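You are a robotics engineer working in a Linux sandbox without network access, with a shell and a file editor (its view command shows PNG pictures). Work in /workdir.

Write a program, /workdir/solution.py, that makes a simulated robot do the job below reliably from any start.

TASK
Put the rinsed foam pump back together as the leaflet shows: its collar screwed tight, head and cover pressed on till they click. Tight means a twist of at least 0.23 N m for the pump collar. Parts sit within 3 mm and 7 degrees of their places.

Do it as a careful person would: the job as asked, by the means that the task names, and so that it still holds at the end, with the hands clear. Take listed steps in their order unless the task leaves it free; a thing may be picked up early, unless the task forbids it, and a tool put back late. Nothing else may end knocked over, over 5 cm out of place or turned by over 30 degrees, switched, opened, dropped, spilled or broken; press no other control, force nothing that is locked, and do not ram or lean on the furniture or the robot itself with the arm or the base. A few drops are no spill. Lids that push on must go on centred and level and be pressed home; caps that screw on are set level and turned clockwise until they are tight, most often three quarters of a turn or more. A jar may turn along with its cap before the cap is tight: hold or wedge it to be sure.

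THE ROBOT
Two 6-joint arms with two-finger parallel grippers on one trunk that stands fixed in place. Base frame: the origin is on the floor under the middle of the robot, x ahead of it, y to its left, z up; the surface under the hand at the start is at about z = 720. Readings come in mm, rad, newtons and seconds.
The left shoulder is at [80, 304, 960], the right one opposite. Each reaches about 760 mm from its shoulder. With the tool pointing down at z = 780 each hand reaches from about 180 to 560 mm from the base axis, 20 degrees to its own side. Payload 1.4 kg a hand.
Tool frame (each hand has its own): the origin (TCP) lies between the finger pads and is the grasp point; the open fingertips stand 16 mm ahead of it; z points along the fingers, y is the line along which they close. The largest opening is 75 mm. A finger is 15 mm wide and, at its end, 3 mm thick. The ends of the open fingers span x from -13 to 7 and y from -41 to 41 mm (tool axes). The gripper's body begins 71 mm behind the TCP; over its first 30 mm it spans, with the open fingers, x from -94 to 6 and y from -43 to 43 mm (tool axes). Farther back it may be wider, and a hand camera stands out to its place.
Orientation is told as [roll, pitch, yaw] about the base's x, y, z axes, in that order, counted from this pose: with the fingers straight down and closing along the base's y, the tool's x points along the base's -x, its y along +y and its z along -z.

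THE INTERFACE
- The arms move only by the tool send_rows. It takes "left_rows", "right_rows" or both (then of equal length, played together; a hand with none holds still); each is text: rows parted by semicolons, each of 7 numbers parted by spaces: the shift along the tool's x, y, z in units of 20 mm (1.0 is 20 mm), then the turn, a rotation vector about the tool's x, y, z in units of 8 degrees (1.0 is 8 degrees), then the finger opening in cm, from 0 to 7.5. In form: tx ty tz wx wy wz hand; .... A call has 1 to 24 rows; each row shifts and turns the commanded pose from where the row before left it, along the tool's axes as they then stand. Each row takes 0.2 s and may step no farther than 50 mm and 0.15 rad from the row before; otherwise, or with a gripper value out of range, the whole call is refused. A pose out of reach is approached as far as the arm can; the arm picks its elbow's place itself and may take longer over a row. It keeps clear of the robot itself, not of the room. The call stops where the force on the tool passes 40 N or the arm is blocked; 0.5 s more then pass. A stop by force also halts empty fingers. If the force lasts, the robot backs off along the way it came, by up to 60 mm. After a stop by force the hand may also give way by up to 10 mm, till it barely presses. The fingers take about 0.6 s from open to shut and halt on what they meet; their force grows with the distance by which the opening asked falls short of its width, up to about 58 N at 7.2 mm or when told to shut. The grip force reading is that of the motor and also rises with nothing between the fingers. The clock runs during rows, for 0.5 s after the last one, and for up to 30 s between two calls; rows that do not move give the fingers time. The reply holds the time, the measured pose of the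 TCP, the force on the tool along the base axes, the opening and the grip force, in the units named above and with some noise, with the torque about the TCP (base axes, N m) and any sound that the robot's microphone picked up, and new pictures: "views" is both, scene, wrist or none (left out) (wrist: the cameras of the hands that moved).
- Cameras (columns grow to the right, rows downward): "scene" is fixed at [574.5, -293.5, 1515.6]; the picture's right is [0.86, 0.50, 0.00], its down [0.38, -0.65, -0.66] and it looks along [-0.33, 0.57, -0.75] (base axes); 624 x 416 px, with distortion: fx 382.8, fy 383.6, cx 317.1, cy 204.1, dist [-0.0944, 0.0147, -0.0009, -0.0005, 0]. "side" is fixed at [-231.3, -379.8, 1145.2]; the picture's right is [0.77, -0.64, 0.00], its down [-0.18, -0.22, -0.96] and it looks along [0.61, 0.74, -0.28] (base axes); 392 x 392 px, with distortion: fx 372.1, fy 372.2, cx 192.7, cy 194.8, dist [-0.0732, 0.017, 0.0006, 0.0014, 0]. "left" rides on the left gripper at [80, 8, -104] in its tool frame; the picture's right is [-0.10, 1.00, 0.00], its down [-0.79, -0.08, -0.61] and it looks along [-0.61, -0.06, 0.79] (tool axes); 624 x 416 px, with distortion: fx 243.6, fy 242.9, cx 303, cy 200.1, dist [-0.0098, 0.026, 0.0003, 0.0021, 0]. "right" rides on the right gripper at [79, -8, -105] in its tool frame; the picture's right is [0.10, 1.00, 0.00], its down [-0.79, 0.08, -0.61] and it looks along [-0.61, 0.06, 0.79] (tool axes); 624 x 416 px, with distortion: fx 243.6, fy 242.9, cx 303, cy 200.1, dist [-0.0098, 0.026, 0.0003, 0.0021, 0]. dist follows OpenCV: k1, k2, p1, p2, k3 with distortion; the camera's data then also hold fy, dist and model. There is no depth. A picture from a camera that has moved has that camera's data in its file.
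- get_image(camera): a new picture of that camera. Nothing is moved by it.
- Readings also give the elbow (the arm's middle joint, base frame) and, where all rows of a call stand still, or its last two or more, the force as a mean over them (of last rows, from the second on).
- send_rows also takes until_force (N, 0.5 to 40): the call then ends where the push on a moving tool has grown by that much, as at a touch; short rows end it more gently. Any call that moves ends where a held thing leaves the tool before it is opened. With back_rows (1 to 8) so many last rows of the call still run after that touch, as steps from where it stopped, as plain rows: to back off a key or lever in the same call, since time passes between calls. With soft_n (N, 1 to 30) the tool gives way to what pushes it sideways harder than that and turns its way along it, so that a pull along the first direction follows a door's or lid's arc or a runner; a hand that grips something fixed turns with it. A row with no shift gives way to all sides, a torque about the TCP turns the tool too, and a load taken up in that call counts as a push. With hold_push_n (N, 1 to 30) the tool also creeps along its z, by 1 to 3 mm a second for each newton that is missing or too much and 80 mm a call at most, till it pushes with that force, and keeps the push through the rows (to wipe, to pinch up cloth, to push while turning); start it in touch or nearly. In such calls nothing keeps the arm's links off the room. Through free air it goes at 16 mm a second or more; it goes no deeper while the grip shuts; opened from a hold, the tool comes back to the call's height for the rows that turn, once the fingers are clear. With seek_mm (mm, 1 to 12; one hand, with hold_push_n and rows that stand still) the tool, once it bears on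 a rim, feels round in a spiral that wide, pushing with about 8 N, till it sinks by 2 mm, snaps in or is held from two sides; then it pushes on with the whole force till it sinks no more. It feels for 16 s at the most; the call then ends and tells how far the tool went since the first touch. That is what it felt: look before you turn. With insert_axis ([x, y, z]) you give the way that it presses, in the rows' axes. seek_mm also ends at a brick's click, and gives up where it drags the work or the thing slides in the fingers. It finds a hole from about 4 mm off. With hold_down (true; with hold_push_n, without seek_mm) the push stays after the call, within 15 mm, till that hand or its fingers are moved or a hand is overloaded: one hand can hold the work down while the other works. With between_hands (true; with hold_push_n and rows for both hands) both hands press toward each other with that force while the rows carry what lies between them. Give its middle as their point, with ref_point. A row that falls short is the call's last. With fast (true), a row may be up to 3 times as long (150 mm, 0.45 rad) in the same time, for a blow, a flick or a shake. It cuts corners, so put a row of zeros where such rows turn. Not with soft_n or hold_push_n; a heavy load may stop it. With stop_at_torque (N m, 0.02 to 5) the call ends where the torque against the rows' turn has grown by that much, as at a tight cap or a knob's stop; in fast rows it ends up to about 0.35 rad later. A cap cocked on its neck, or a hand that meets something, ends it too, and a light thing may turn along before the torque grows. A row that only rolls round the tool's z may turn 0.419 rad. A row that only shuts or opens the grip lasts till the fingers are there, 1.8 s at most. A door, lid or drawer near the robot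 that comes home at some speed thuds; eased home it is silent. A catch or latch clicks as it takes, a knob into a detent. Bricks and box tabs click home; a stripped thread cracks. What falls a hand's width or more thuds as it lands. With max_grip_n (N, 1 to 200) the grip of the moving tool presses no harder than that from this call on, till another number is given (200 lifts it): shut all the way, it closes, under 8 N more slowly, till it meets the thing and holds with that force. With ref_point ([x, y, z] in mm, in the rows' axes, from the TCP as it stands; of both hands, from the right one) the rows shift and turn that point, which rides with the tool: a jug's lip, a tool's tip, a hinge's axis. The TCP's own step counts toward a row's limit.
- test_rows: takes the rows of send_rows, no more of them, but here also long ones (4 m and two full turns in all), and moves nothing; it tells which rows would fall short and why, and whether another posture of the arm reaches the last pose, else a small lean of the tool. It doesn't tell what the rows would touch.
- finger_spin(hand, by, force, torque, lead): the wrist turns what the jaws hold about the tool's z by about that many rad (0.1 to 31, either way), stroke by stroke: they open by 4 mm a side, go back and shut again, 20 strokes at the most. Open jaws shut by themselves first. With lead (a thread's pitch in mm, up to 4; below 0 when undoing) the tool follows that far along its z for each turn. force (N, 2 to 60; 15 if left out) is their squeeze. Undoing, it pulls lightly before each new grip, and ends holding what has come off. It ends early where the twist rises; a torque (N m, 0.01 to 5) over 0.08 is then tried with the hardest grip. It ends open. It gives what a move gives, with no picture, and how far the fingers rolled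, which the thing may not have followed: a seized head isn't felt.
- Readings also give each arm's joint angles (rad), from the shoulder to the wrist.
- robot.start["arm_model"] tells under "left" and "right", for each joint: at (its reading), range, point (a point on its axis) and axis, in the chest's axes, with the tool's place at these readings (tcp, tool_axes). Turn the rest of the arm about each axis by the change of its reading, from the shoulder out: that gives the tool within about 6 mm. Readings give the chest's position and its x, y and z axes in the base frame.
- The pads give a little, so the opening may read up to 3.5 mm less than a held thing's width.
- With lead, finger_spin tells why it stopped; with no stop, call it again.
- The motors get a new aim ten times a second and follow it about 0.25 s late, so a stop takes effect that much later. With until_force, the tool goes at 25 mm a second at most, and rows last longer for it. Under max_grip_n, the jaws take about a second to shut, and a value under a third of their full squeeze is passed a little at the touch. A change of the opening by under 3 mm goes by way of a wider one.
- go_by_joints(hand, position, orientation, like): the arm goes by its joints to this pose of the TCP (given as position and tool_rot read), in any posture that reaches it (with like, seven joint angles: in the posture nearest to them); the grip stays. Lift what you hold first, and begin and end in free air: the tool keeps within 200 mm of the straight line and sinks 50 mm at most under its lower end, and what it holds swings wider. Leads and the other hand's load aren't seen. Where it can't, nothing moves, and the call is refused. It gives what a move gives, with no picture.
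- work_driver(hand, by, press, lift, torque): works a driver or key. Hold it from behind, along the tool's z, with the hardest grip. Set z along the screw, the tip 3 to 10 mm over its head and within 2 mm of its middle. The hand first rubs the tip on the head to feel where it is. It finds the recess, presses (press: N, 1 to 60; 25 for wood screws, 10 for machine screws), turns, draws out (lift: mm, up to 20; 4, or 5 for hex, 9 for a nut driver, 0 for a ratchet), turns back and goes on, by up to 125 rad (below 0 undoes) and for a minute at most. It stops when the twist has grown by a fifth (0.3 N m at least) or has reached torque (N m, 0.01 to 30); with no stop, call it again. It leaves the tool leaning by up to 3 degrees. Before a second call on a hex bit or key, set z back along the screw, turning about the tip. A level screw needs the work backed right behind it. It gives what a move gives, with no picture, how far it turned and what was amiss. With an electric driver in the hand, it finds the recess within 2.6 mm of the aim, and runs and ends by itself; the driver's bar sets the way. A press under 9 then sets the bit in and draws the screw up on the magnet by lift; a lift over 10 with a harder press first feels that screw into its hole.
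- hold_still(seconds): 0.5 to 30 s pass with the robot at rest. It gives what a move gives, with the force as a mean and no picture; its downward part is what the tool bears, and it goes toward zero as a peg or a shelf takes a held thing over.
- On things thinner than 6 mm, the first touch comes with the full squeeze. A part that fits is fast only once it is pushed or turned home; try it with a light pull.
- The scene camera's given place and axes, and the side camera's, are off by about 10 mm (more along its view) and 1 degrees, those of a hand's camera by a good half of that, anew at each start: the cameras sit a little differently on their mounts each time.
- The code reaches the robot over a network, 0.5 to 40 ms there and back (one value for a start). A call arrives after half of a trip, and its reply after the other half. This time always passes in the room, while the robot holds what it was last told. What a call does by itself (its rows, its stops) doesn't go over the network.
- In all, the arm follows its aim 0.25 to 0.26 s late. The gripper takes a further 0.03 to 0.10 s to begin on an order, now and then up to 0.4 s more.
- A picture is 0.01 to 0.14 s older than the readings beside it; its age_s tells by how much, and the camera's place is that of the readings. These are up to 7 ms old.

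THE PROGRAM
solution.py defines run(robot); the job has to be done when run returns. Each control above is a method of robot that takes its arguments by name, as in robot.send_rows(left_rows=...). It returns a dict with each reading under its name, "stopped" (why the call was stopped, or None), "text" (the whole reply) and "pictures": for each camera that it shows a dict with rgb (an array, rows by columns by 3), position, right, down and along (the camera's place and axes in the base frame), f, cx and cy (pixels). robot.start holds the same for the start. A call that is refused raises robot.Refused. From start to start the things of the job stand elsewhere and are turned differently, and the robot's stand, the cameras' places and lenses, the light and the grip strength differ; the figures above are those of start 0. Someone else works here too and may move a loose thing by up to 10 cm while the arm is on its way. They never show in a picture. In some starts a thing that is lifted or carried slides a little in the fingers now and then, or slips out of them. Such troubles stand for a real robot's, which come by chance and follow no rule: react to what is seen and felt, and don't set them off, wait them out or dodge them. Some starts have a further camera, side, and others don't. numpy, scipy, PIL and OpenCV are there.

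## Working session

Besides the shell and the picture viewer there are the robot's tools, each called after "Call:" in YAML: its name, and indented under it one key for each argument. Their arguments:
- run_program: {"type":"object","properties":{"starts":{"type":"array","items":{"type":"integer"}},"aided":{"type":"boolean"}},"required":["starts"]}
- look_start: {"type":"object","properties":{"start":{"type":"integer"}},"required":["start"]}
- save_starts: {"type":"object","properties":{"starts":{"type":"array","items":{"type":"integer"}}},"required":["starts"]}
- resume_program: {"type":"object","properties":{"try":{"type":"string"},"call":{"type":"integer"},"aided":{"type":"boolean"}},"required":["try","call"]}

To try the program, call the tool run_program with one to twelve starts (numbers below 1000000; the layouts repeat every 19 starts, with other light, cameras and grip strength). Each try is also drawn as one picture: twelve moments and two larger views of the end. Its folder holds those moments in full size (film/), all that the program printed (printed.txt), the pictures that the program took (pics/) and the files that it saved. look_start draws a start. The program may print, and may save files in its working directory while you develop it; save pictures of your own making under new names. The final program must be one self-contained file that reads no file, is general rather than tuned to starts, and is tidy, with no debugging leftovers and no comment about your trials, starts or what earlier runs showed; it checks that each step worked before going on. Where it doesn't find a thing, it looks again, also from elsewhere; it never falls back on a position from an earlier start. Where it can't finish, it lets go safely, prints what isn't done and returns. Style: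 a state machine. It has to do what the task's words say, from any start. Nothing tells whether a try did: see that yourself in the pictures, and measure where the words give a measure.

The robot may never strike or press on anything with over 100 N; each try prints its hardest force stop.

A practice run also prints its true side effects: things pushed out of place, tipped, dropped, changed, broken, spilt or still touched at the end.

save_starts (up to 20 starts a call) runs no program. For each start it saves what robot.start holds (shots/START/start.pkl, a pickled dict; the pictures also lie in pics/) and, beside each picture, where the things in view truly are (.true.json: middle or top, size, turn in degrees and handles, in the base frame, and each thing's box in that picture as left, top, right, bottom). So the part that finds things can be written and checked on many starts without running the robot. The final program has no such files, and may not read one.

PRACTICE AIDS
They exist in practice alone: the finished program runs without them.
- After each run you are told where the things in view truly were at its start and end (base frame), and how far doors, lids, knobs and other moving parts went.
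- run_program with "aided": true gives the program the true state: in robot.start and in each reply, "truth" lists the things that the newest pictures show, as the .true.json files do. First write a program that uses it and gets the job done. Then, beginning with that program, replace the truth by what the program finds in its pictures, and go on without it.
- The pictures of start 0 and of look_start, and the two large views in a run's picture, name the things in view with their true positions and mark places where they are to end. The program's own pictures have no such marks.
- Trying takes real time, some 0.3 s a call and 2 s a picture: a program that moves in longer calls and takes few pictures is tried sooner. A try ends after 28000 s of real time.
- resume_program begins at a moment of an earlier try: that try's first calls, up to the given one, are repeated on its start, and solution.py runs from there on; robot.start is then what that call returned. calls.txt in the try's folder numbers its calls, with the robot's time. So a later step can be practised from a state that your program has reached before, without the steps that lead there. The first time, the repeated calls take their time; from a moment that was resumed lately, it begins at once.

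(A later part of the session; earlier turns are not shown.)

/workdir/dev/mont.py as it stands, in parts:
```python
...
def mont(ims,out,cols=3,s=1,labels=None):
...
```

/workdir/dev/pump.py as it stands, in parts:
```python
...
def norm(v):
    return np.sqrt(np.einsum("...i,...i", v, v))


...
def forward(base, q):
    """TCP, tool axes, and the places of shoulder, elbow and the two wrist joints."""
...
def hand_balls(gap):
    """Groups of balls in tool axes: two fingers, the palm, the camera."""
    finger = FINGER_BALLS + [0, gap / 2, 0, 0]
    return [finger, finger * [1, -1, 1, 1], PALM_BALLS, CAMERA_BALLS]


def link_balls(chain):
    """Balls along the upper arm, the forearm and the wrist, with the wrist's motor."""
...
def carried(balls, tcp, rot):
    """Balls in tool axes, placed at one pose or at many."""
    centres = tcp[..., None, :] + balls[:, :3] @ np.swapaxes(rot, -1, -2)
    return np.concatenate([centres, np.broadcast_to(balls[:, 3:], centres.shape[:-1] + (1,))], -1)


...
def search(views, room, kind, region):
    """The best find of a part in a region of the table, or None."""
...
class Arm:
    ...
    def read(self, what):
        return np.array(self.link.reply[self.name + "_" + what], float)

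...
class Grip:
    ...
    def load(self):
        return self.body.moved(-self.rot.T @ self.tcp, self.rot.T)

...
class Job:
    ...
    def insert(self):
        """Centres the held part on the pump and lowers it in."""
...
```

Call:
run_program:
  starts: [7,0,15]
  aided: true

```text
start 7: the program ran to its end; ended at 52 s after 1083 calls; force stops 0; side effects: none; picture: runs/033_start7/film.png
truly, at the start (base frame, mm): pump bottle middle [261.0, 114.0, 779.0], turned 0.0 degrees; pump barrel middle [366.0, 183.0, 732.0], turned 179.0 degrees; pump spring middle [265.0, 47.0, 738.0], turned -64.0 degrees; valve pin middle [264.0, 313.0, 748.0], turned -79.0 degrees; pump piston middle [412.0, 162.0, 743.0], turned -105.0 degrees; foam mesh middle [240.0, 458.0, 730.0], turned -4.0 degrees; pump collar middle [452.0, 25.0, 735.0], turned -40.0 degrees; pump head middle [430.0, 227.0, 734.0], turned -24.0 degrees; pump cover middle [244.0, 210.0, 747.0], turned -108.0 degrees; filter housing middle [305.0, -145.0, 785.0], turned -90.0 degrees; parts holder middle [308.0, 321.0, 762.0], turned -79.0 degrees; filter housing middle [393.0, -145.0, 785.0], turned -90.0 degrees; sediment cartridge middle [305.0, -240.0, 777.0], turned -90.0 degrees; filter housing middle [481.0, -145.0, 785.0], turned -90.0 degrees; drip grid middle [227.0, -200.0, 733.0], turned -90.0 degrees; carbon cartridge middle [393.0, -240.0, 777.0], turned -90.0 degrees
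truly, at the end (base frame, mm): pump bottle middle [261.0, 114.0, 779.0], turned 0.0 degrees; pump barrel middle [366.0, 183.0, 732.0], turned 179.0 degrees; pump spring middle [265.0, 47.0, 738.0], turned -64.0 degrees; valve pin middle [264.0, 313.0, 748.0], turned -79.0 degrees; pump piston middle [412.0, 162.0, 743.0], turned -105.0 degrees; foam mesh middle [240.0, 458.0, 730.0], turned -4.0 degrees; pump collar middle [452.0, 25.0, 735.0], turned -40.0 degrees; pump head middle [430.0, 227.0, 734.0], turned -24.0 degrees; pump cover middle [244.0, 210.0, 747.0], turned -108.0 degrees; filter housing middle [305.0, -145.0, 785.0], turned -90.0 degrees; filter housing middle [393.0, -145.0, 785.0], turned -90.0 degrees; sediment cartridge middle [305.0, -240.0, 777.0], turned -90.0 degrees; carbon cartridge middle [393.0, -240.0, 777.0], turned -90.0 degrees; parts holder middle [308.0, 321.0, 762.0], turned -79.0 degrees; filter housing middle [481.0, -145.0, 785.0], turned -90.0 degrees; drip grid middle [227.0, -200.0, 733.0], turned -90.0 degrees
every row is in reach
right hand would fall short: row 12 (row 12: the arm would meet the robot's body; short by 11.0 mm and 0.052 rad; no clear posture reaches the last pose from here; it does with the tool turned by [-0.087, 0.209, 0.122] rad about the base axes)
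1081

start 0: the program ran to its end; ended at 49 s after 1041 calls; force stops 0; side effects: none; picture: runs/033_start0/film.png
truly, at the start (base frame, mm): pump bottle middle [304.0, 473.0, 779.0], turned -115.0 degrees; pump barrel middle [323.0, 160.0, 732.0], turned 41.0 degrees; pump spring middle [424.0, 113.0, 738.0], turned -70.0 degrees; valve pin middle [326.0, 352.0, 748.0], turned -91.0 degrees; pump piston middle [365.0, 242.0, 743.0], turned 177.0 degrees; foam mesh middle [466.0, 169.0, 730.0], turned 177.0 degrees; pump collar middle [322.0, -2.0, 735.0], turned 162.0 degrees; pump head middle [410.0, 204.0, 734.0], turned 0.0 degrees; pump cover middle [468.0, -52.0, 747.0], turned 143.0 degrees; filter housing middle [305.0, -145.0, 785.0], turned -90.0 degrees; parts holder middle [371.0, 351.0, 762.0], turned -91.0 degrees; filter housing middle [393.0, -145.0, 785.0], turned -90.0 degrees; filter housing middle [481.0, -145.0, 785.0], turned -90.0 degrees; sediment cartridge middle [305.0, -240.0, 777.0], turned -90.0 degrees; drip grid middle [227.0, -200.0, 733.0], turned -90.0 degrees; carbon cartridge middle [393.0, -240.0, 777.0], turned -90.0 degrees
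truly, at the end (base frame, mm): pump bottle middle [304.0, 473.0, 779.0], turned -115.0 degrees; pump barrel middle [323.0, 160.0, 732.0], turned 41.0 degrees; pump spring middle [424.0, 113.0, 738.0], turned -70.0 degrees; valve pin middle [326.0, 352.0, 748.0], turned -91.0 degrees; pump piston middle [365.0, 242.0, 743.0], turned 177.0 degrees; foam mesh middle [466.0, 169.0, 730.0], turned 177.0 degrees; pump collar middle [322.0, -2.0, 735.0], turned 162.0 degrees; pump head middle [410.0, 204.0, 734.0], turned 0.0 degrees; pump cover middle [468.0, -52.0, 747.0], turned 143.0 degrees; filter housing middle [305.0, -145.0, 785.0], turned -90.0 degrees; filter housing middle [393.0, -145.0, 785.0], turned -90.0 degrees; sediment cartridge middle [305.0, -240.0, 777.0], turned -90.0 degrees; carbon cartridge middle [393.0, -240.0, 777.0], turned -90.0 degrees; filter housing middle [481.0, -145.0, 785.0], turned -90.0 degrees; drip grid middle [227.0, -200.0, 733.0], turned -90.0 degrees; parts holder middle [371.0, 351.0, 762.0], turned -91.0 degrees
every row is in reach
right hand would fall short: row 11, 12 (row 11: the arm would meet the robot's body; short by 27.0 mm and 0.157 rad; no clear posture reaches the last pose from here; it does with the tool turned by [0.192, 0.192, -0.454] rad about the base axes)
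1039

start 15: the program ran to its end; ended at 43 s after 1114 calls; force stops 0; side effects: none; picture: runs/033_start15/film.png
truly, at the start (base frame, mm): pump bottle middle [487.0, 238.0, 779.0], turned 179.0 degrees; pump barrel middle [247.0, 151.0, 732.0], turned 63.0 degrees; pump spring middle [237.0, 20.0, 738.0], turned 51.0 degrees; valve pin middle [321.0, 323.0, 748.0], turned -84.0 degrees; pump piston middle [350.0, 447.0, 743.0], turned -43.0 degrees; foam mesh middle [192.0, 322.0, 730.0], turned -166.0 degrees; pump collar middle [396.0, 148.0, 735.0], turned 127.0 degrees; pump head middle [315.0, -4.0, 734.0], turned 125.0 degrees; pump cover middle [406.0, -40.0, 747.0], turned -113.0 degrees; filter housing middle [305.0, -145.0, 785.0], turned -90.0 degrees; parts holder middle [366.0, 328.0, 762.0], turned -84.0 degrees; filter housing middle [393.0, -145.0, 785.0], turned -90.0 degrees; filter housing middle [481.0, -145.0, 785.0], turned -90.0 degrees; sediment cartridge middle [305.0, -240.0, 777.0], turned -90.0 degrees; drip grid middle [227.0, -200.0, 733.0], turned -90.0 degrees; carbon cartridge middle [393.0, -240.0, 777.0], turned -90.0 degrees
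truly, at the end (base frame, mm): pump bottle middle [487.0, 238.0, 779.0], turned 179.0 degrees; pump barrel middle [247.0, 151.0, 732.0], turned 63.0 degrees; pump spring middle [237.0, 20.0, 738.0], turned 51.0 degrees; valve pin middle [321.0, 323.0, 748.0], turned -84.0 degrees; pump piston middle [350.0, 447.0, 743.0], turned -43.0 degrees; foam mesh middle [192.0, 322.0, 730.0], turned -166.0 degrees; pump collar middle [396.0, 148.0, 735.0], turned 127.0 degrees; pump head middle [315.0, -4.0, 734.0], turned 125.0 degrees; pump cover middle [406.0, -40.0, 747.0], turned -113.0 degrees; filter housing middle [305.0, -145.0, 785.0], turned -90.0 degrees; filter housing middle [393.0, -145.0, 785.0], turned -90.0 degrees; sediment cartridge middle [305.0, -240.0, 777.0], turned -90.0 degrees; carbon cartridge middle [393.0, -240.0, 777.0], turned -90.0 degrees; filter housing middle [481.0, -145.0, 785.0], turned -90.0 degrees; drip grid middle [227.0, -200.0, 733.0], turned -90.0 degrees; parts holder middle [366.0, 328.0, 762.0], turned -84.0 degrees
every row is in reach
right hand would fall short: row 9, 10, 11, 12 (row 9: the arm would meet the robot's body; short by 10.0 mm and 0.052 rad; no clear posture reaches the last pose from here; it does with the tool turned by [0.279, 0.419, -0.122] rad about the base axes)
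1112
```

```bash
cd /workdir/dev; cat > t_body.py <<'E'
import pickle,glob,re,collections; from pump import *
np.set_printoptions(suppress=True,linewidth=200,precision=2)
Q=[];Y=[];why=collections.Counter()
for f in glob.glob('/workdir/runs/033_*/res.pkl'):
    base,res=pickle.load(open(f,'rb'))
    for qs,t in res:
        m=re.search(r'short: row ([\d, ]+) \(row (\d+): ([^;]+);',t)
        if not m: Q+=list(qs); Y+=[0]*12; continue
        why[m[3]]+=1; k=int(m[2])-1
        Q+=list(qs[:k]); Y+=[0]*k
        if 'body' in m[3]: Q.append(qs[k]); Y.append(1)
Q=np.array(Q);Y=np.array(Y); print(why,len(Q),Y.sum(),base)
tcp,rot,chain=forward(base,Q); groups=dict(zip(('f1','f2','palm','cam'),[carried(b,tcp,rot) for b in hand_balls(75.)])); L=link_balls(chain); groups['wrist']=L[:,-3:]; groups['fore']=L[:,3:-3]; groups['up']=L[:,:3]
def box(B,lo,hi):
    o=np.maximum(lo-B[...,:3],B[...,:3]-hi); return (norm(np.maximum(o,0))+np.minimum(o.max(-1),0)-B[...,3]).min(1)
def seg(B,a,b):
    d=(b-a)[:,None]; t=np.clip(((B[...,:3]-a[:,None])*d).sum(-1)/(d*d).sum(-1),0,1); return (norm(B[...,:3]-a[:,None]-t[...,None]*d)-B[...,3]).min(1)
F={}
for n,B in groups.items():
    F[n+'_deck']=box(B,np.array([-300,-430,560]),np.array([150,430,885]))
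    if n not in('up','fore'):
        F[n+'_up']=seg(B,chain[:,0],chain[:,1]); F[n+'_post']=seg(B,chain[:,0]*0+base,chain[:,0]*0+base-[0,0,80])
        if n!='wrist': F[n+'_fore']=seg(B,L[:,3,:3],chain[:,2])
names=list(F); X=np.array([F[n] for n in names]).T
for i,n in enumerate(names):
    ok=np.sort(X[Y==0,i]); print('%-11s ok min %s  bad below ok[2]: %d'%(n,ok[[0,2,10,50]].round(0),(X[Y==1,i]<ok[2]).sum()))
lim=np.sort(X[Y==0],0)[3]; un=(Y==1)&(X>=lim).all(1); print('unexplained',un.sum())
for k in np.nonzero(un)[0][:25]: j=np.argsort(X[k]-lim)[:3]; print(Q[k],tcp[k].round(0),[(names[i],round(X[k,i])) for i in j])
E
python3 t_body.py
```

```text
Counter({"the arm would meet the robot's body": 151, 'the arm would meet the other arm': 2}) 38672 151 [  59.9 -300.   960. ]
f1_deck     ok min [-14. -11.  -8.   6.]  bad below ok[2]: 1
f1_up       ok min [50. 51. 57. 74.]  bad below ok[2]: 11
f1_post     ok min [63. 64. 71. 87.]  bad below ok[2]: 12
f1_fore     ok min [107. 108. 109. 112.]  bad below ok[2]: 0
f2_deck     ok min [-11.  -7.  -4.  11.]  bad below ok[2]: 5
f2_up       ok min [46. 58. 70. 98.]  bad below ok[2]: 4
f2_post     ok min [ 61.  74.  83. 111.]  bad below ok[2]: 6
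f2_fore     ok min [107. 107. 108. 111.]  bad below ok[2]: 0
palm_deck   ok min [-7. -3.  4. 19.]  bad below ok[2]: 3
palm_up     ok min [43. 48. 58. 77.]  bad below ok[2]: 8
palm_post   ok min [63. 65. 74. 92.]  bad below ok[2]: 9
palm_fore   ok min [33. 33. 33. 33.]  bad below ok[2]: 0
cam_deck    ok min [-21. -16.  -7.   5.]  bad below ok[2]: 0
cam_up      ok min [21. 24. 31. 43.]  bad below ok[2]: 11
cam_post    ok min [54. 56. 62. 72.]  bad below ok[2]: 18
cam_fore    ok min [41. 41. 43. 48.]  bad below ok[2]: 0
wrist_deck  ok min [-7. -4.  7. 23.]  bad below ok[2]: 2
wrist_up    ok min [42. 50. 57. 67.]  bad below ok[2]: 4
wrist_post  ok min [62. 69. 75. 88.]  bad below ok[2]: 4
fore_deck   ok min [23. 39. 56. 77.]  bad below ok[2]: 2
up_deck     ok min [80. 84. 85. 92.]  bad below ok[2]: 0
unexplained 89
[-0.14 -0.24  1.33 -1.3   0.63 -0.45] [ 201. -205.  826.] [('cam_post', 58), ('palm_fore', 37), ('palm_deck', 5)]
[ 0.07  0.02  1.21 -1.23  0.25  1.36] [ 211. -290.  766.] [('palm_fore', 38), ('f1_deck', 2), ('palm_deck', 17)]
[ 0.42  1.02  0.24 -0.13  0.91  1.73] [ 193. -127.  787.] [('palm_fore', 36), ('up_deck', 104), ('f1_deck', 10)]
[ 0.5   0.38  0.97 -1.41 -0.83 -0.93] [ 296. -284.  765.] [('palm_fore', 36), ('cam_deck', 14), ('f2_fore', 144)]
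[ 0.55  0.39  1.3  -2.31  0.8  -1.33] [181. -50. 819.] [('palm_fore', 36), ('palm_deck', 6), ('f2_deck', 1)]
[ 0.09 -0.44  0.81 -0.52 -0.89 -0.15] [ 212. -412.  977.] [('palm_fore', 36), ('cam_post', 62), ('cam_up', 37)]
[ 0.51  0.45  0.89 -1.08  1.19 -1.84] [185. -36. 877.] [('f2_deck', -6), ('palm_fore', 35), ('cam_fore', 57)]
[ 1.19  0.15  1.33 -2.71 -0.44  0.23] [257. -19. 867.] [('palm_fore', 38), ('palm_deck', 7), ('wrist_up', 72)]
[ 0.59  0.89  0.17 -0.15  0.91  0.22] [177. -69. 863.] [('palm_fore', 36), ('f2_deck', 9), ('f1_deck', 14)]
[ 0.66  0.47  0.69 -0.92 -0.86 -1.  ] [ 295. -247.  795.] [('palm_fore', 36), ('cam_deck', 8), ('f2_fore', 143)]
[ 1.18  0.29  1.01 -2.2  -1.08 -0.86] [311. -33. 858.] [('palm_fore', 35), ('cam_deck', 5), ('wrist_deck', 20)]
[ 1.01  0.67  0.24 -0.22 -0.3  -0.41] [ 191. -149.  852.] [('palm_fore', 38), ('f1_deck', 4), ('palm_deck', 17)]
[-0.1   0.62  1.01 -1.33 -1.14  0.38] [ 184. -471.  815.] [('palm_fore', 35), ('cam_deck', 2), ('f2_fore', 125)]
[ 1.1   0.28  1.06 -1.97 -0.16  1.78] [281. -19. 807.] [('palm_deck', 0), ('palm_fore', 38), ('wrist_deck', 6)]
[ 0.82  0.99  0.31 -0.16 -1.22 -1.71] [ 306. -244.  808.] [('palm_fore', 34), ('up_deck', 104), ('f1_fore', 128)]
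[ 0.86  0.63  0.16 -0.27  0.19 -1.43] [180. -45. 845.] [('palm_fore', 38), ('f2_deck', 0), ('f1_deck', 36)]
[ 0.26 -0.23  1.23 -1.23 -0.75 -1.1 ] [ 248. -337.  821.] [('palm_fore', 37), ('cam_deck', -4), ('palm_deck', 30)]
[ 0.09 -0.7   1.1  -0.75 -0.26 -0.65] [ 209. -303.  883.] [('cam_post', 57), ('palm_fore', 38), ('palm_up', 70)]
[ 1.37  0.65  0.43 -2.24 -0.67  0.05] [265. 185. 860.] [('palm_fore', 37), ('palm_deck', 14), ('cam_deck', 3)]
[-0.28 -0.06  1.22 -1.27  0.59  1.26] [ 239. -292.  788.] [('palm_fore', 37), ('cam_deck', -2), ('palm_deck', 27)]
[ 1.12  0.51  0.59 -1.56  0.16  0.41] [219.  49. 766.] [('palm_fore', 38), ('f1_deck', 4), ('palm_deck', 17)]
[ 1.69  0.2   0.19 -1.38 -0.9   1.89] [ 160.  165. 1113.] [('palm_fore', 36), ('cam_fore', 74), ('f1_fore', 143)]
[ 1.61  0.09  0.22 -0.43 -0.67 -1.34] [119.  16. 976.] [('palm_fore', 37), ('f2_fore', 156), ('f1_fore', 162)]
[ 0.99  0.6   0.45 -0.38 -0.38  0.92] [ 243. -193.  842.] [('palm_fore', 38), ('f1_deck', 0), ('palm_deck', 12)]
[ 0.4  -0.45  1.25 -1.12 -0.96 -1.12] [ 256. -341.  867.] [('palm_fore', 36), ('cam_deck', -4), ('wrist_up', 83)]
```

```bash
cd /workdir/dev; cat >> t_body.py <<'E'
print('=====')
hand=np.concatenate([groups[n] for n in('f1','f2','palm','cam','wrist')],1)
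deck=box(hand,np.array([-300,-430,560]),np.array([150,430,885])); up=seg(hand,chain[:,0],chain[:,1]); post=seg(hand,chain[:,0]*0+base,chain[:,0]*0+base-[0,0,80])
for lo,hi in zip([-30,-10,0,5,10,15,20,25,30,40],[-10,0,5,10,15,20,25,30,40,60]):
    m=(deck>=lo)&(deck<hi)&(up>70)&(post>80); print('deck',lo,hi,m.sum(),Y[m].sum())
for lo in range(0,100,10):
    m=(np.minimum(up,post-15)>=lo)&(np.minimum(up,post-15)<lo+10)&(deck>22); print('own',lo,m.sum(),Y[m].sum())
un=(Y==1)&(deck>20)&(np.minimum(up,post-15)>60); print(un.sum())
for k in np.nonzero(un)[0][:25]: j=hand[k,:,0].argmin(); print(Q[k],tcp[k].round(0),hand[k,j].round(0),deck[k].round(),up[k].round(),post[k].round())
E
python3 t_body.py | sed -n '/=====/,$p'
```

```text
=====
deck -30 -10 12 3
deck -10 0 85 30
deck 0 5 66 21
deck 5 10 78 10
deck 10 15 117 9
deck 15 20 128 2
deck 20 25 158 0
deck 25 30 169 0
deck 30 40 360 0
deck 40 60 962 1
own 0 2 2
own 10 5 5
own 20 14 9
own 30 44 19
own 40 76 11
own 50 101 0
own 60 146 0
own 70 232 0
own 80 355 0
own 90 543 0
6
[ 1.69  0.2   0.19 -1.38 -0.9   1.89] [ 160.  165. 1113.] [   9.  112. 1188.   44.] 150.0 208.0 346.0
[ 1.61  0.09  0.22 -0.43 -0.67 -1.34] [119.  16. 976.] [ -16.  -13. 1009.   24.] 74.0 208.0 259.0
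[ 1.49 -0.28  1.09 -2.6  -0.2  -1.84] [  83.   96. 1144.] [ -28.    7. 1145.   24.] 149.0 123.0 154.0
[ 1.41 -0.29  0.49 -1.04 -0.03 -1.3 ] [  82.   70. 1052.] [ -19.  -13. 1108.   24.] 126.0 200.0 284.0
[ 1.69  0.27  0.23 -0.19 -0.77 -0.44] [133. -54. 966.] [  16.   65. 1063.   44.] 40.0 106.0 171.0
[ 1.59  0.12 -0.1  -0.51 -0.58 -0.96] [ 115.   86. 1063.] [  -5.   13. 1088.   24.] 158.0 208.0 321.0
```

```bash
cd /workdir; cat > dev/pics.py <<'E'
import sys,glob,cv2; sys.path.insert(0,'/workdir/dev'); from mont import mont
ims=[];L=[]
for a in sys.argv[1:]:
    run,ks=a.split(':'); fs=sorted(f for f in glob.glob('/workdir/runs/%s/pics/*.png'%run) if not f.split('/')[-1].startswith('000'))
    for k in ks.split(','): f=fs[int(k)-1]; ims.append(cv2.imread(f)); L.append(run[4:]+' '+f.split('/')[-1])
mont(ims,'/tmp/m.png',3 if len(ims)>4 else 2,1,L)
E
grep -v "head pan" runs/032_start11/log.txt | head -14 | cut -c1-150; ls runs/032_start0/pics/*.png | sed -n 20,36p | xargs -n1 basename | tr '\n' ' '; python3 dev/pics.py 032_start0:28,29 032_start3:28,29 032_start5:21,22 032_start15:24,25
```

```text
SURVEY bottle call0 pics0 real1 sim0
FETCH bottle call36 pics16 real181 sim59
  001_pick_bottle l d[1.5 2.  0.3] s0.74 tilt0 T[-1.9  1.6  0.1] 0
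  002_pick_bottle l d[-0.4 -0.3  0.5] s0.72 tilt0 T[-2.3  1.3  0.6] 0
  gap 38.6 39.2
PUT_DOWN bottle call51 pics18 real1474 sim121
FETCH barrel call73 pics21 real1565 sim168
  003_pick_barrel l d[-0.5  0.4 -0.2] s0.69 tilt81 T[-5.  -0.5  2.2] 80
  004_pick_barrel l d[ 0.3 -0.3  0.4] s0.68 tilt82 T[-4.7 -0.9  2.6] 80
  gap 37.0 38.0
INSERT barrel call87 pics23 real1618 sim204
setback: the bottle is not where it was
RECOVER barrel call93 pics25 real1664 sim225
FIND_PUMP barrel call93 pics25 real1664 sim225
046_left.png 053_left.png 059_left.png 081_left.png 085_left.png 087_left.png 092_left.png 097_left.png 112_left.png 112_right.png 115_left.png 115_right.png 119_left.png 119_right.png 123_right.png 127_right.png 137_right.png 
```

View /tmp/m.png

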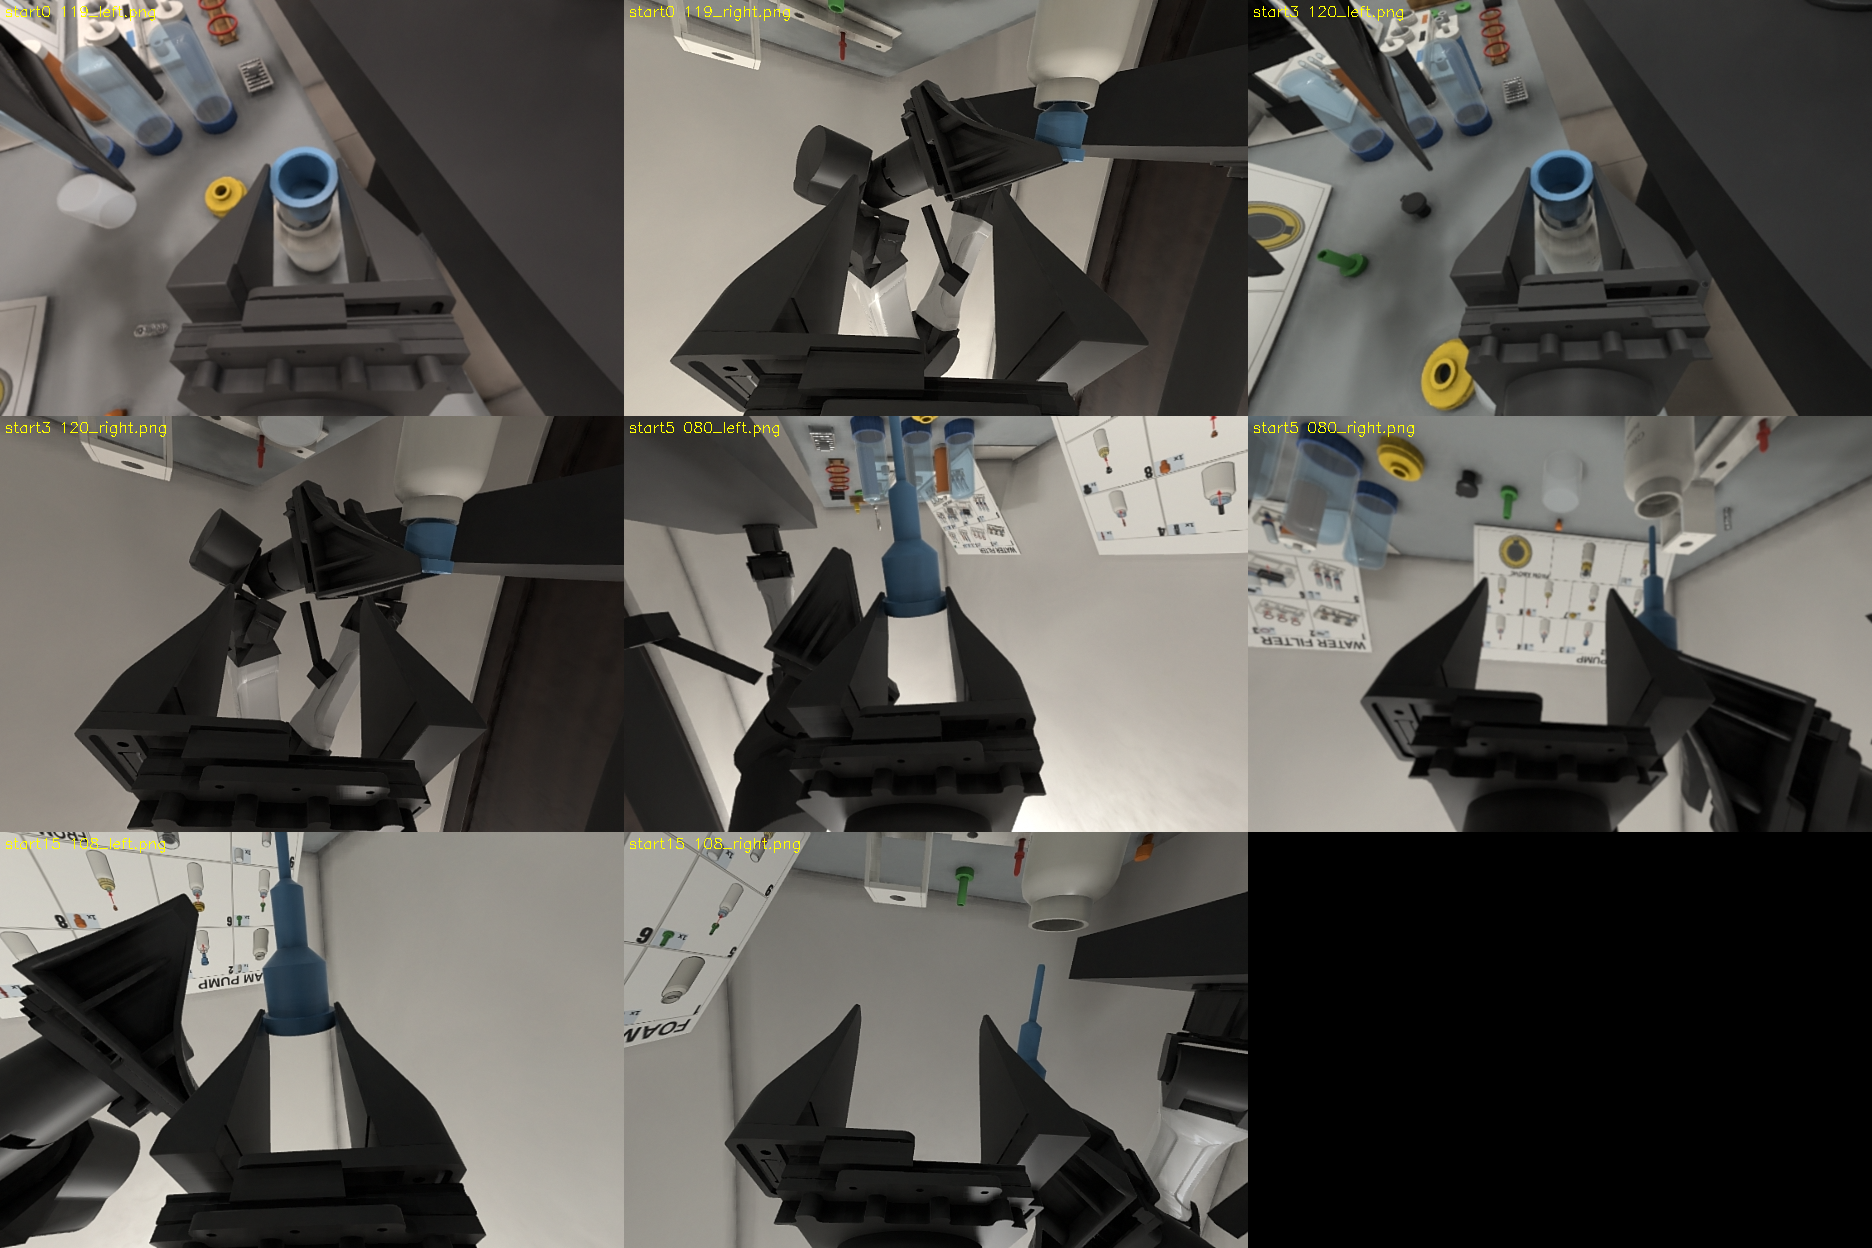

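```bash
cd /workdir/dev; cat t_scene.py t_top.py t_grip.py both.sh t_survey.py 2>/dev/null | cut -c1-260; ls surveys | head -30
```

```text
from cache import *; import time
np.set_printoptions(suppress=True,linewidth=220,precision=1)
def mapped(s,say=False):
    arms,views,P,T=survey(s); room=arms[0].room; o=''; t=time.time()
    for k in (PIN,PISTON,COLLAR,MESH): room.parts[k]=as_laid_out(k,P[k.name])
    room.blocks['holder']=find_holder(views,room.parts[PIN]); room.blocks['leaflet']=find_leaflet(views); room.blocks['housings']=find_housings(views,min(b.middle[1] for b in room.parts.values())); room.blocks['wall']=find_wall(views)
    m,A,h=room.blocks['holder'][0]; o+='hol %.0f'%norm((m-T['holder'][0]['c'])[:2])
    m,A,h=room.blocks['leaflet'][0]; o+=' lea %s'%((m-A[:,0]*148.5+A[:,2]*73)-T['leaflet'][0]['c']+[96,0,0])[:2].round()
    m,A,h=room.blocks['housings'][0]; hy=max(t['c'][1] for t in T['housing']); o+=' hou %.0f'%(m[1]+h[1]-hy-29)
    m,A,h=room.blocks['wall'][0]; o+=' wall %.0f t%.0f'%(m[1]-h[1]-hy,time.time()-t)
    for kind in (BOTTLE,BARREL,HEAD,COVER,SPRING):
        t=time.time(); b=search(views,room,kind,WORK_AREA); tr=T[kind.name][0]
        if b: room.parts[kind]=b
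        o+=' | %s %s t%.0f'%(kind.name[:3],'%.2f e%.1f a%.0f'%(b.score,norm(b.middle-tr['c']),np.degrees(np.arccos(min(1,b.axis[2])))-tr['tilt']) if b else 'NONE',time.time()-t)
    if say: print(s,o,flush=True)
    pickle.dump((room.blocks,{k.name:(b.middle,b.axis,b.floor) for k,b in room.parts.items()}),open(f'/workdir/dev/surveys/map{s}.pk','wb'))
    return arms,views,T
if __name__=='__main__':
  for s in map(int,sys.argv[1:]): mapped(s,True)
from t_plan import *
def setup(s):
    S=pickle.load(open(f'surveys/{s}.pkl','rb')); E,P=pickle.load(open(f'surveys/cal{s}.pk','rb')); blocks,parts=pickle.load(open(f'surveys/map{s}.pk','rb'))
    rb=Fake(S[0]); rb.w={}; job=Job(rb); room=job.room; room.blocks=blocks
    for a,e in zip(job.arms,E): a.error=e
    room.parts={k:Body(k,*parts[k.name]) for k in SEAT}
    if s==14: _,_,_,T=survey(s); room.parts[SPRING]=Body(SPRING,T['spring'][0]['c'],UP)
    return job
def top(room,label):
    g=grid(np.arange(700,100,-2.),np.arange(600,-250,-2.)); im=np.zeros((len(g),3),np.uint8)+40
    for z,c in ((723,(90,90,90)),(732,(150,150,150)),(750,(120,200,120)),(790,(80,160,255)),(845,(80,80,255))):
        im[room.distance(np.c_[g,np.full(len(g),z)],('table',))<1.5]=c
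    im=im.reshape(300,-1,3).copy()
    for k,b in room.parts.items(): cv2.putText(im,k.name[:3],(int((600-b.middle[1])/2)+4,int((700-b.middle[0])/2)),0,0.35,(255,255,255))
    cv2.putText(im,str(label),(4,16),0,0.6,(0,255,255)); return im
if __name__=='__main__':
    from mont import mont
    mont([top(setup(s).room,s) for s in map(int,sys.argv[1:])],'/tmp/top.png',4)
from t_top import *
for s in map(int,sys.argv[1:]):
    job=setup(s); room=job.room; arms=job.arms; o=[]; t0=time.time()
    b=room.parts[BOTTLE]; sp=list(free_spots(room,BOTTLE,3)); own=spot_merit(room,BOTTLE,b.middle[None,:2])[0]
    if own>min(sp[0][0]-0.8,0.5): xy=b.middle[:2]; o.append('stay%s'%xy.round())
    else:
        m,g,goal=best_grip(arms,b,BOTTLE.pinches[:1],[(m,standing(BOTTLE,xy)) for m,xy in sp],60); xy=goal.middle[:2]; o.append('put%s%s%.1f'%(g.arm.name[0],xy.round(),m))
    room.parts[BOTTLE]=standing(BOTTLE,xy)
    for kind in list(SEAT)[1:]:
        body=room.parts[kind]; seat=standing(kind,xy,SEAT[kind]); rise=JOINTS[kind].levels[0]+15-SEAT[kind]; t=time.time()
        m,g,goal=best_grip(arms,body,[kind.pinch],[(0,seat)],rise); tag=''
        if m<1.5:
            m2,g2,goal=best_grip(arms,body,kind.pinches,waysides(arms,body,seat,rise),60); tag='(%.1f)SHIFT'%m; m,g=m2,g2
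        if m<3 or tag: o.append('%s:%s'%(kind.name[:3],tag+('%s p%d o%d a%d l%.2f m%.1f t%.0f'%(g.arm.name[0],g.pinch,g.play,g.aside,angle_between(-g.rot[:,2],g.body.axis),m,time.time()-t) if g else 'NONE!!')))
        room.parts[kind]=seat
        if kind is COLLAR:
            t=time.time(); m,h=plan_hold(arms[0],xy); o.append('[hold %s t%.0f]'%(h and '%.1f lift%d d%d lean%.2f %.2f'%(m,h.lift,norm(h.xy-xy),h.lean,np.arccos(-h.rot[2,2])),time.time()-t))
    print(s,' | '.join(o),'T%.0f'%(time.time()-t0),flush=True)
#!/bin/sh
cd /workdir/dev; sh build.sh; export OMP_NUM_THREADS=1 OPENBLAS_NUM_THREADS=1
python3 $1 0 1 2 3 4 5 6 7 8 9 > /tmp/a.txt 2>&1 &  python3 $1 10 11 12 13 14 15 16 17 18 > /tmp/b.txt 2>&1; wait; cat /tmp/a.txt /tmp/b.txt
import sys,time,pickle; sys.path.insert(0,'/workdir/dev')
from pump import *; from truth import things
np.set_printoptions(suppress=True,linewidth=200,precision=1)
def load(s,E=None):
    S=pickle.load(open(f'/workdir/dev/surveys/{s}.pkl','rb'))
    class R: start=S[0]
    link=Link(R); room=Room(np.array(S[0]['chest position'])); arms=[Arm(link,room,'left'),Arm(link,room,'right')]; views=[]
    arms[0].other,arms[1].other=arms[::-1]
    if E is not None:
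        for a,e in zip(arms,E): a.error=e
    for r in S:
        link.reply=r
        views+=[View(r['pictures'][a.name],a) for a in arms if a.name in r['pictures']]
    return arms,views
def calibrated(s,log=None):
    arms,views=load(s)
    B=[bearing(v,b) for v in views for b in coloured_parts(v)]; B2=agreeing(B,45)
    P=adjust(arms,B2)
    for v in views: v.place(np.zeros(3))
    return arms,views,P
0.pkl
1.pkl
10.pkl
11.pkl
12.pkl
13.pkl
14.pkl
15.pkl
16.pkl
17.pkl
18.pkl
2.pkl
3.pkl
4.pkl
5.pkl
6.pkl
7.pkl
8.pkl
9.pkl
cal0.pk
cal1.pk
cal10.pk
cal11.pk
cal12.pk
cal13.pk
cal14.pk
cal15.pk
cal16.pk
cal17.pk
cal18.pk
```

```bash
cd /workdir/dev; cat > t_body2.py <<'E'
exec(open('t_body.py').read().split("names=list(F)")[0])
hand=np.concatenate([groups[n] for n in('f1','f2','palm','cam','wrist')],1); gid=np.concatenate([[i]*groups[n].shape[1] for i,n in zip((0,0,1,2,3),('f1','f2','palm','cam','wrist'))])
up=seg(hand,chain[:,0],chain[:,1]); post=seg(hand,chain[:,0]*0+base,chain[:,0]*0+base-[0,0,80]); deck=box(hand,np.array([-300,-430,560]),np.array([150,430,885]))
m=(np.minimum(up,post-15)>50)&(deck<45)&(hand[:,:,0].min(1)>30); H=hand[m]; y=Y[m]; print(len(y),y.sum())
def d(p):
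    B=H.copy(); B[...,3]+=np.array([0,p[4],p[5],p[6]])[gid]; return box(B,np.array([-300,-p[3],p[1]]),np.array([p[0],p[3],p[2]]))-p[7]
from scipy.optimize import minimize
f=lambda p:(np.logaddexp(0,np.where(y,1,-1)*d(p)/2)*np.where(y,4,1)).sum()
for z0 in (560,830):
    r=minimize(f,[150,z0,885,430,0,0,0,10],method='Powell'); D=d(r.x); print(r.x,r.fun,'bad',np.sort(D[y==1])[-8:],'ok',np.sort(D[y==0])[[0,2,5,10,20,40]])
E
python3 t_body2.py; df -h /workdir | tail -1
```

```text
Counter({"the arm would meet the robot's body": 151, 'the arm would meet the other arm': 2}) 38672 151 [  59.9 -300.   960. ]
1482 82
[135.59 560.   845.13 403.45  -0.65  -4.69  -7.11  28.58] 230.55683880189363 bad [-0.07  0.93  1.45  1.5   2.93  4.73 11.59 28.37] ok [-14.44 -10.42  -9.06  -5.39  -2.05   0.97]
[135.74 368.73 845.23 403.45  -0.68  -4.67  -6.61  28.43] 230.57625492128656 bad [-0.09  0.91  1.43  1.49  2.91  4.72 11.56 28.42] ok [-14.43 -10.42  -9.07  -5.38  -2.06   0.95]
/dev/vda        252G  3.2G   78G   4% /
```

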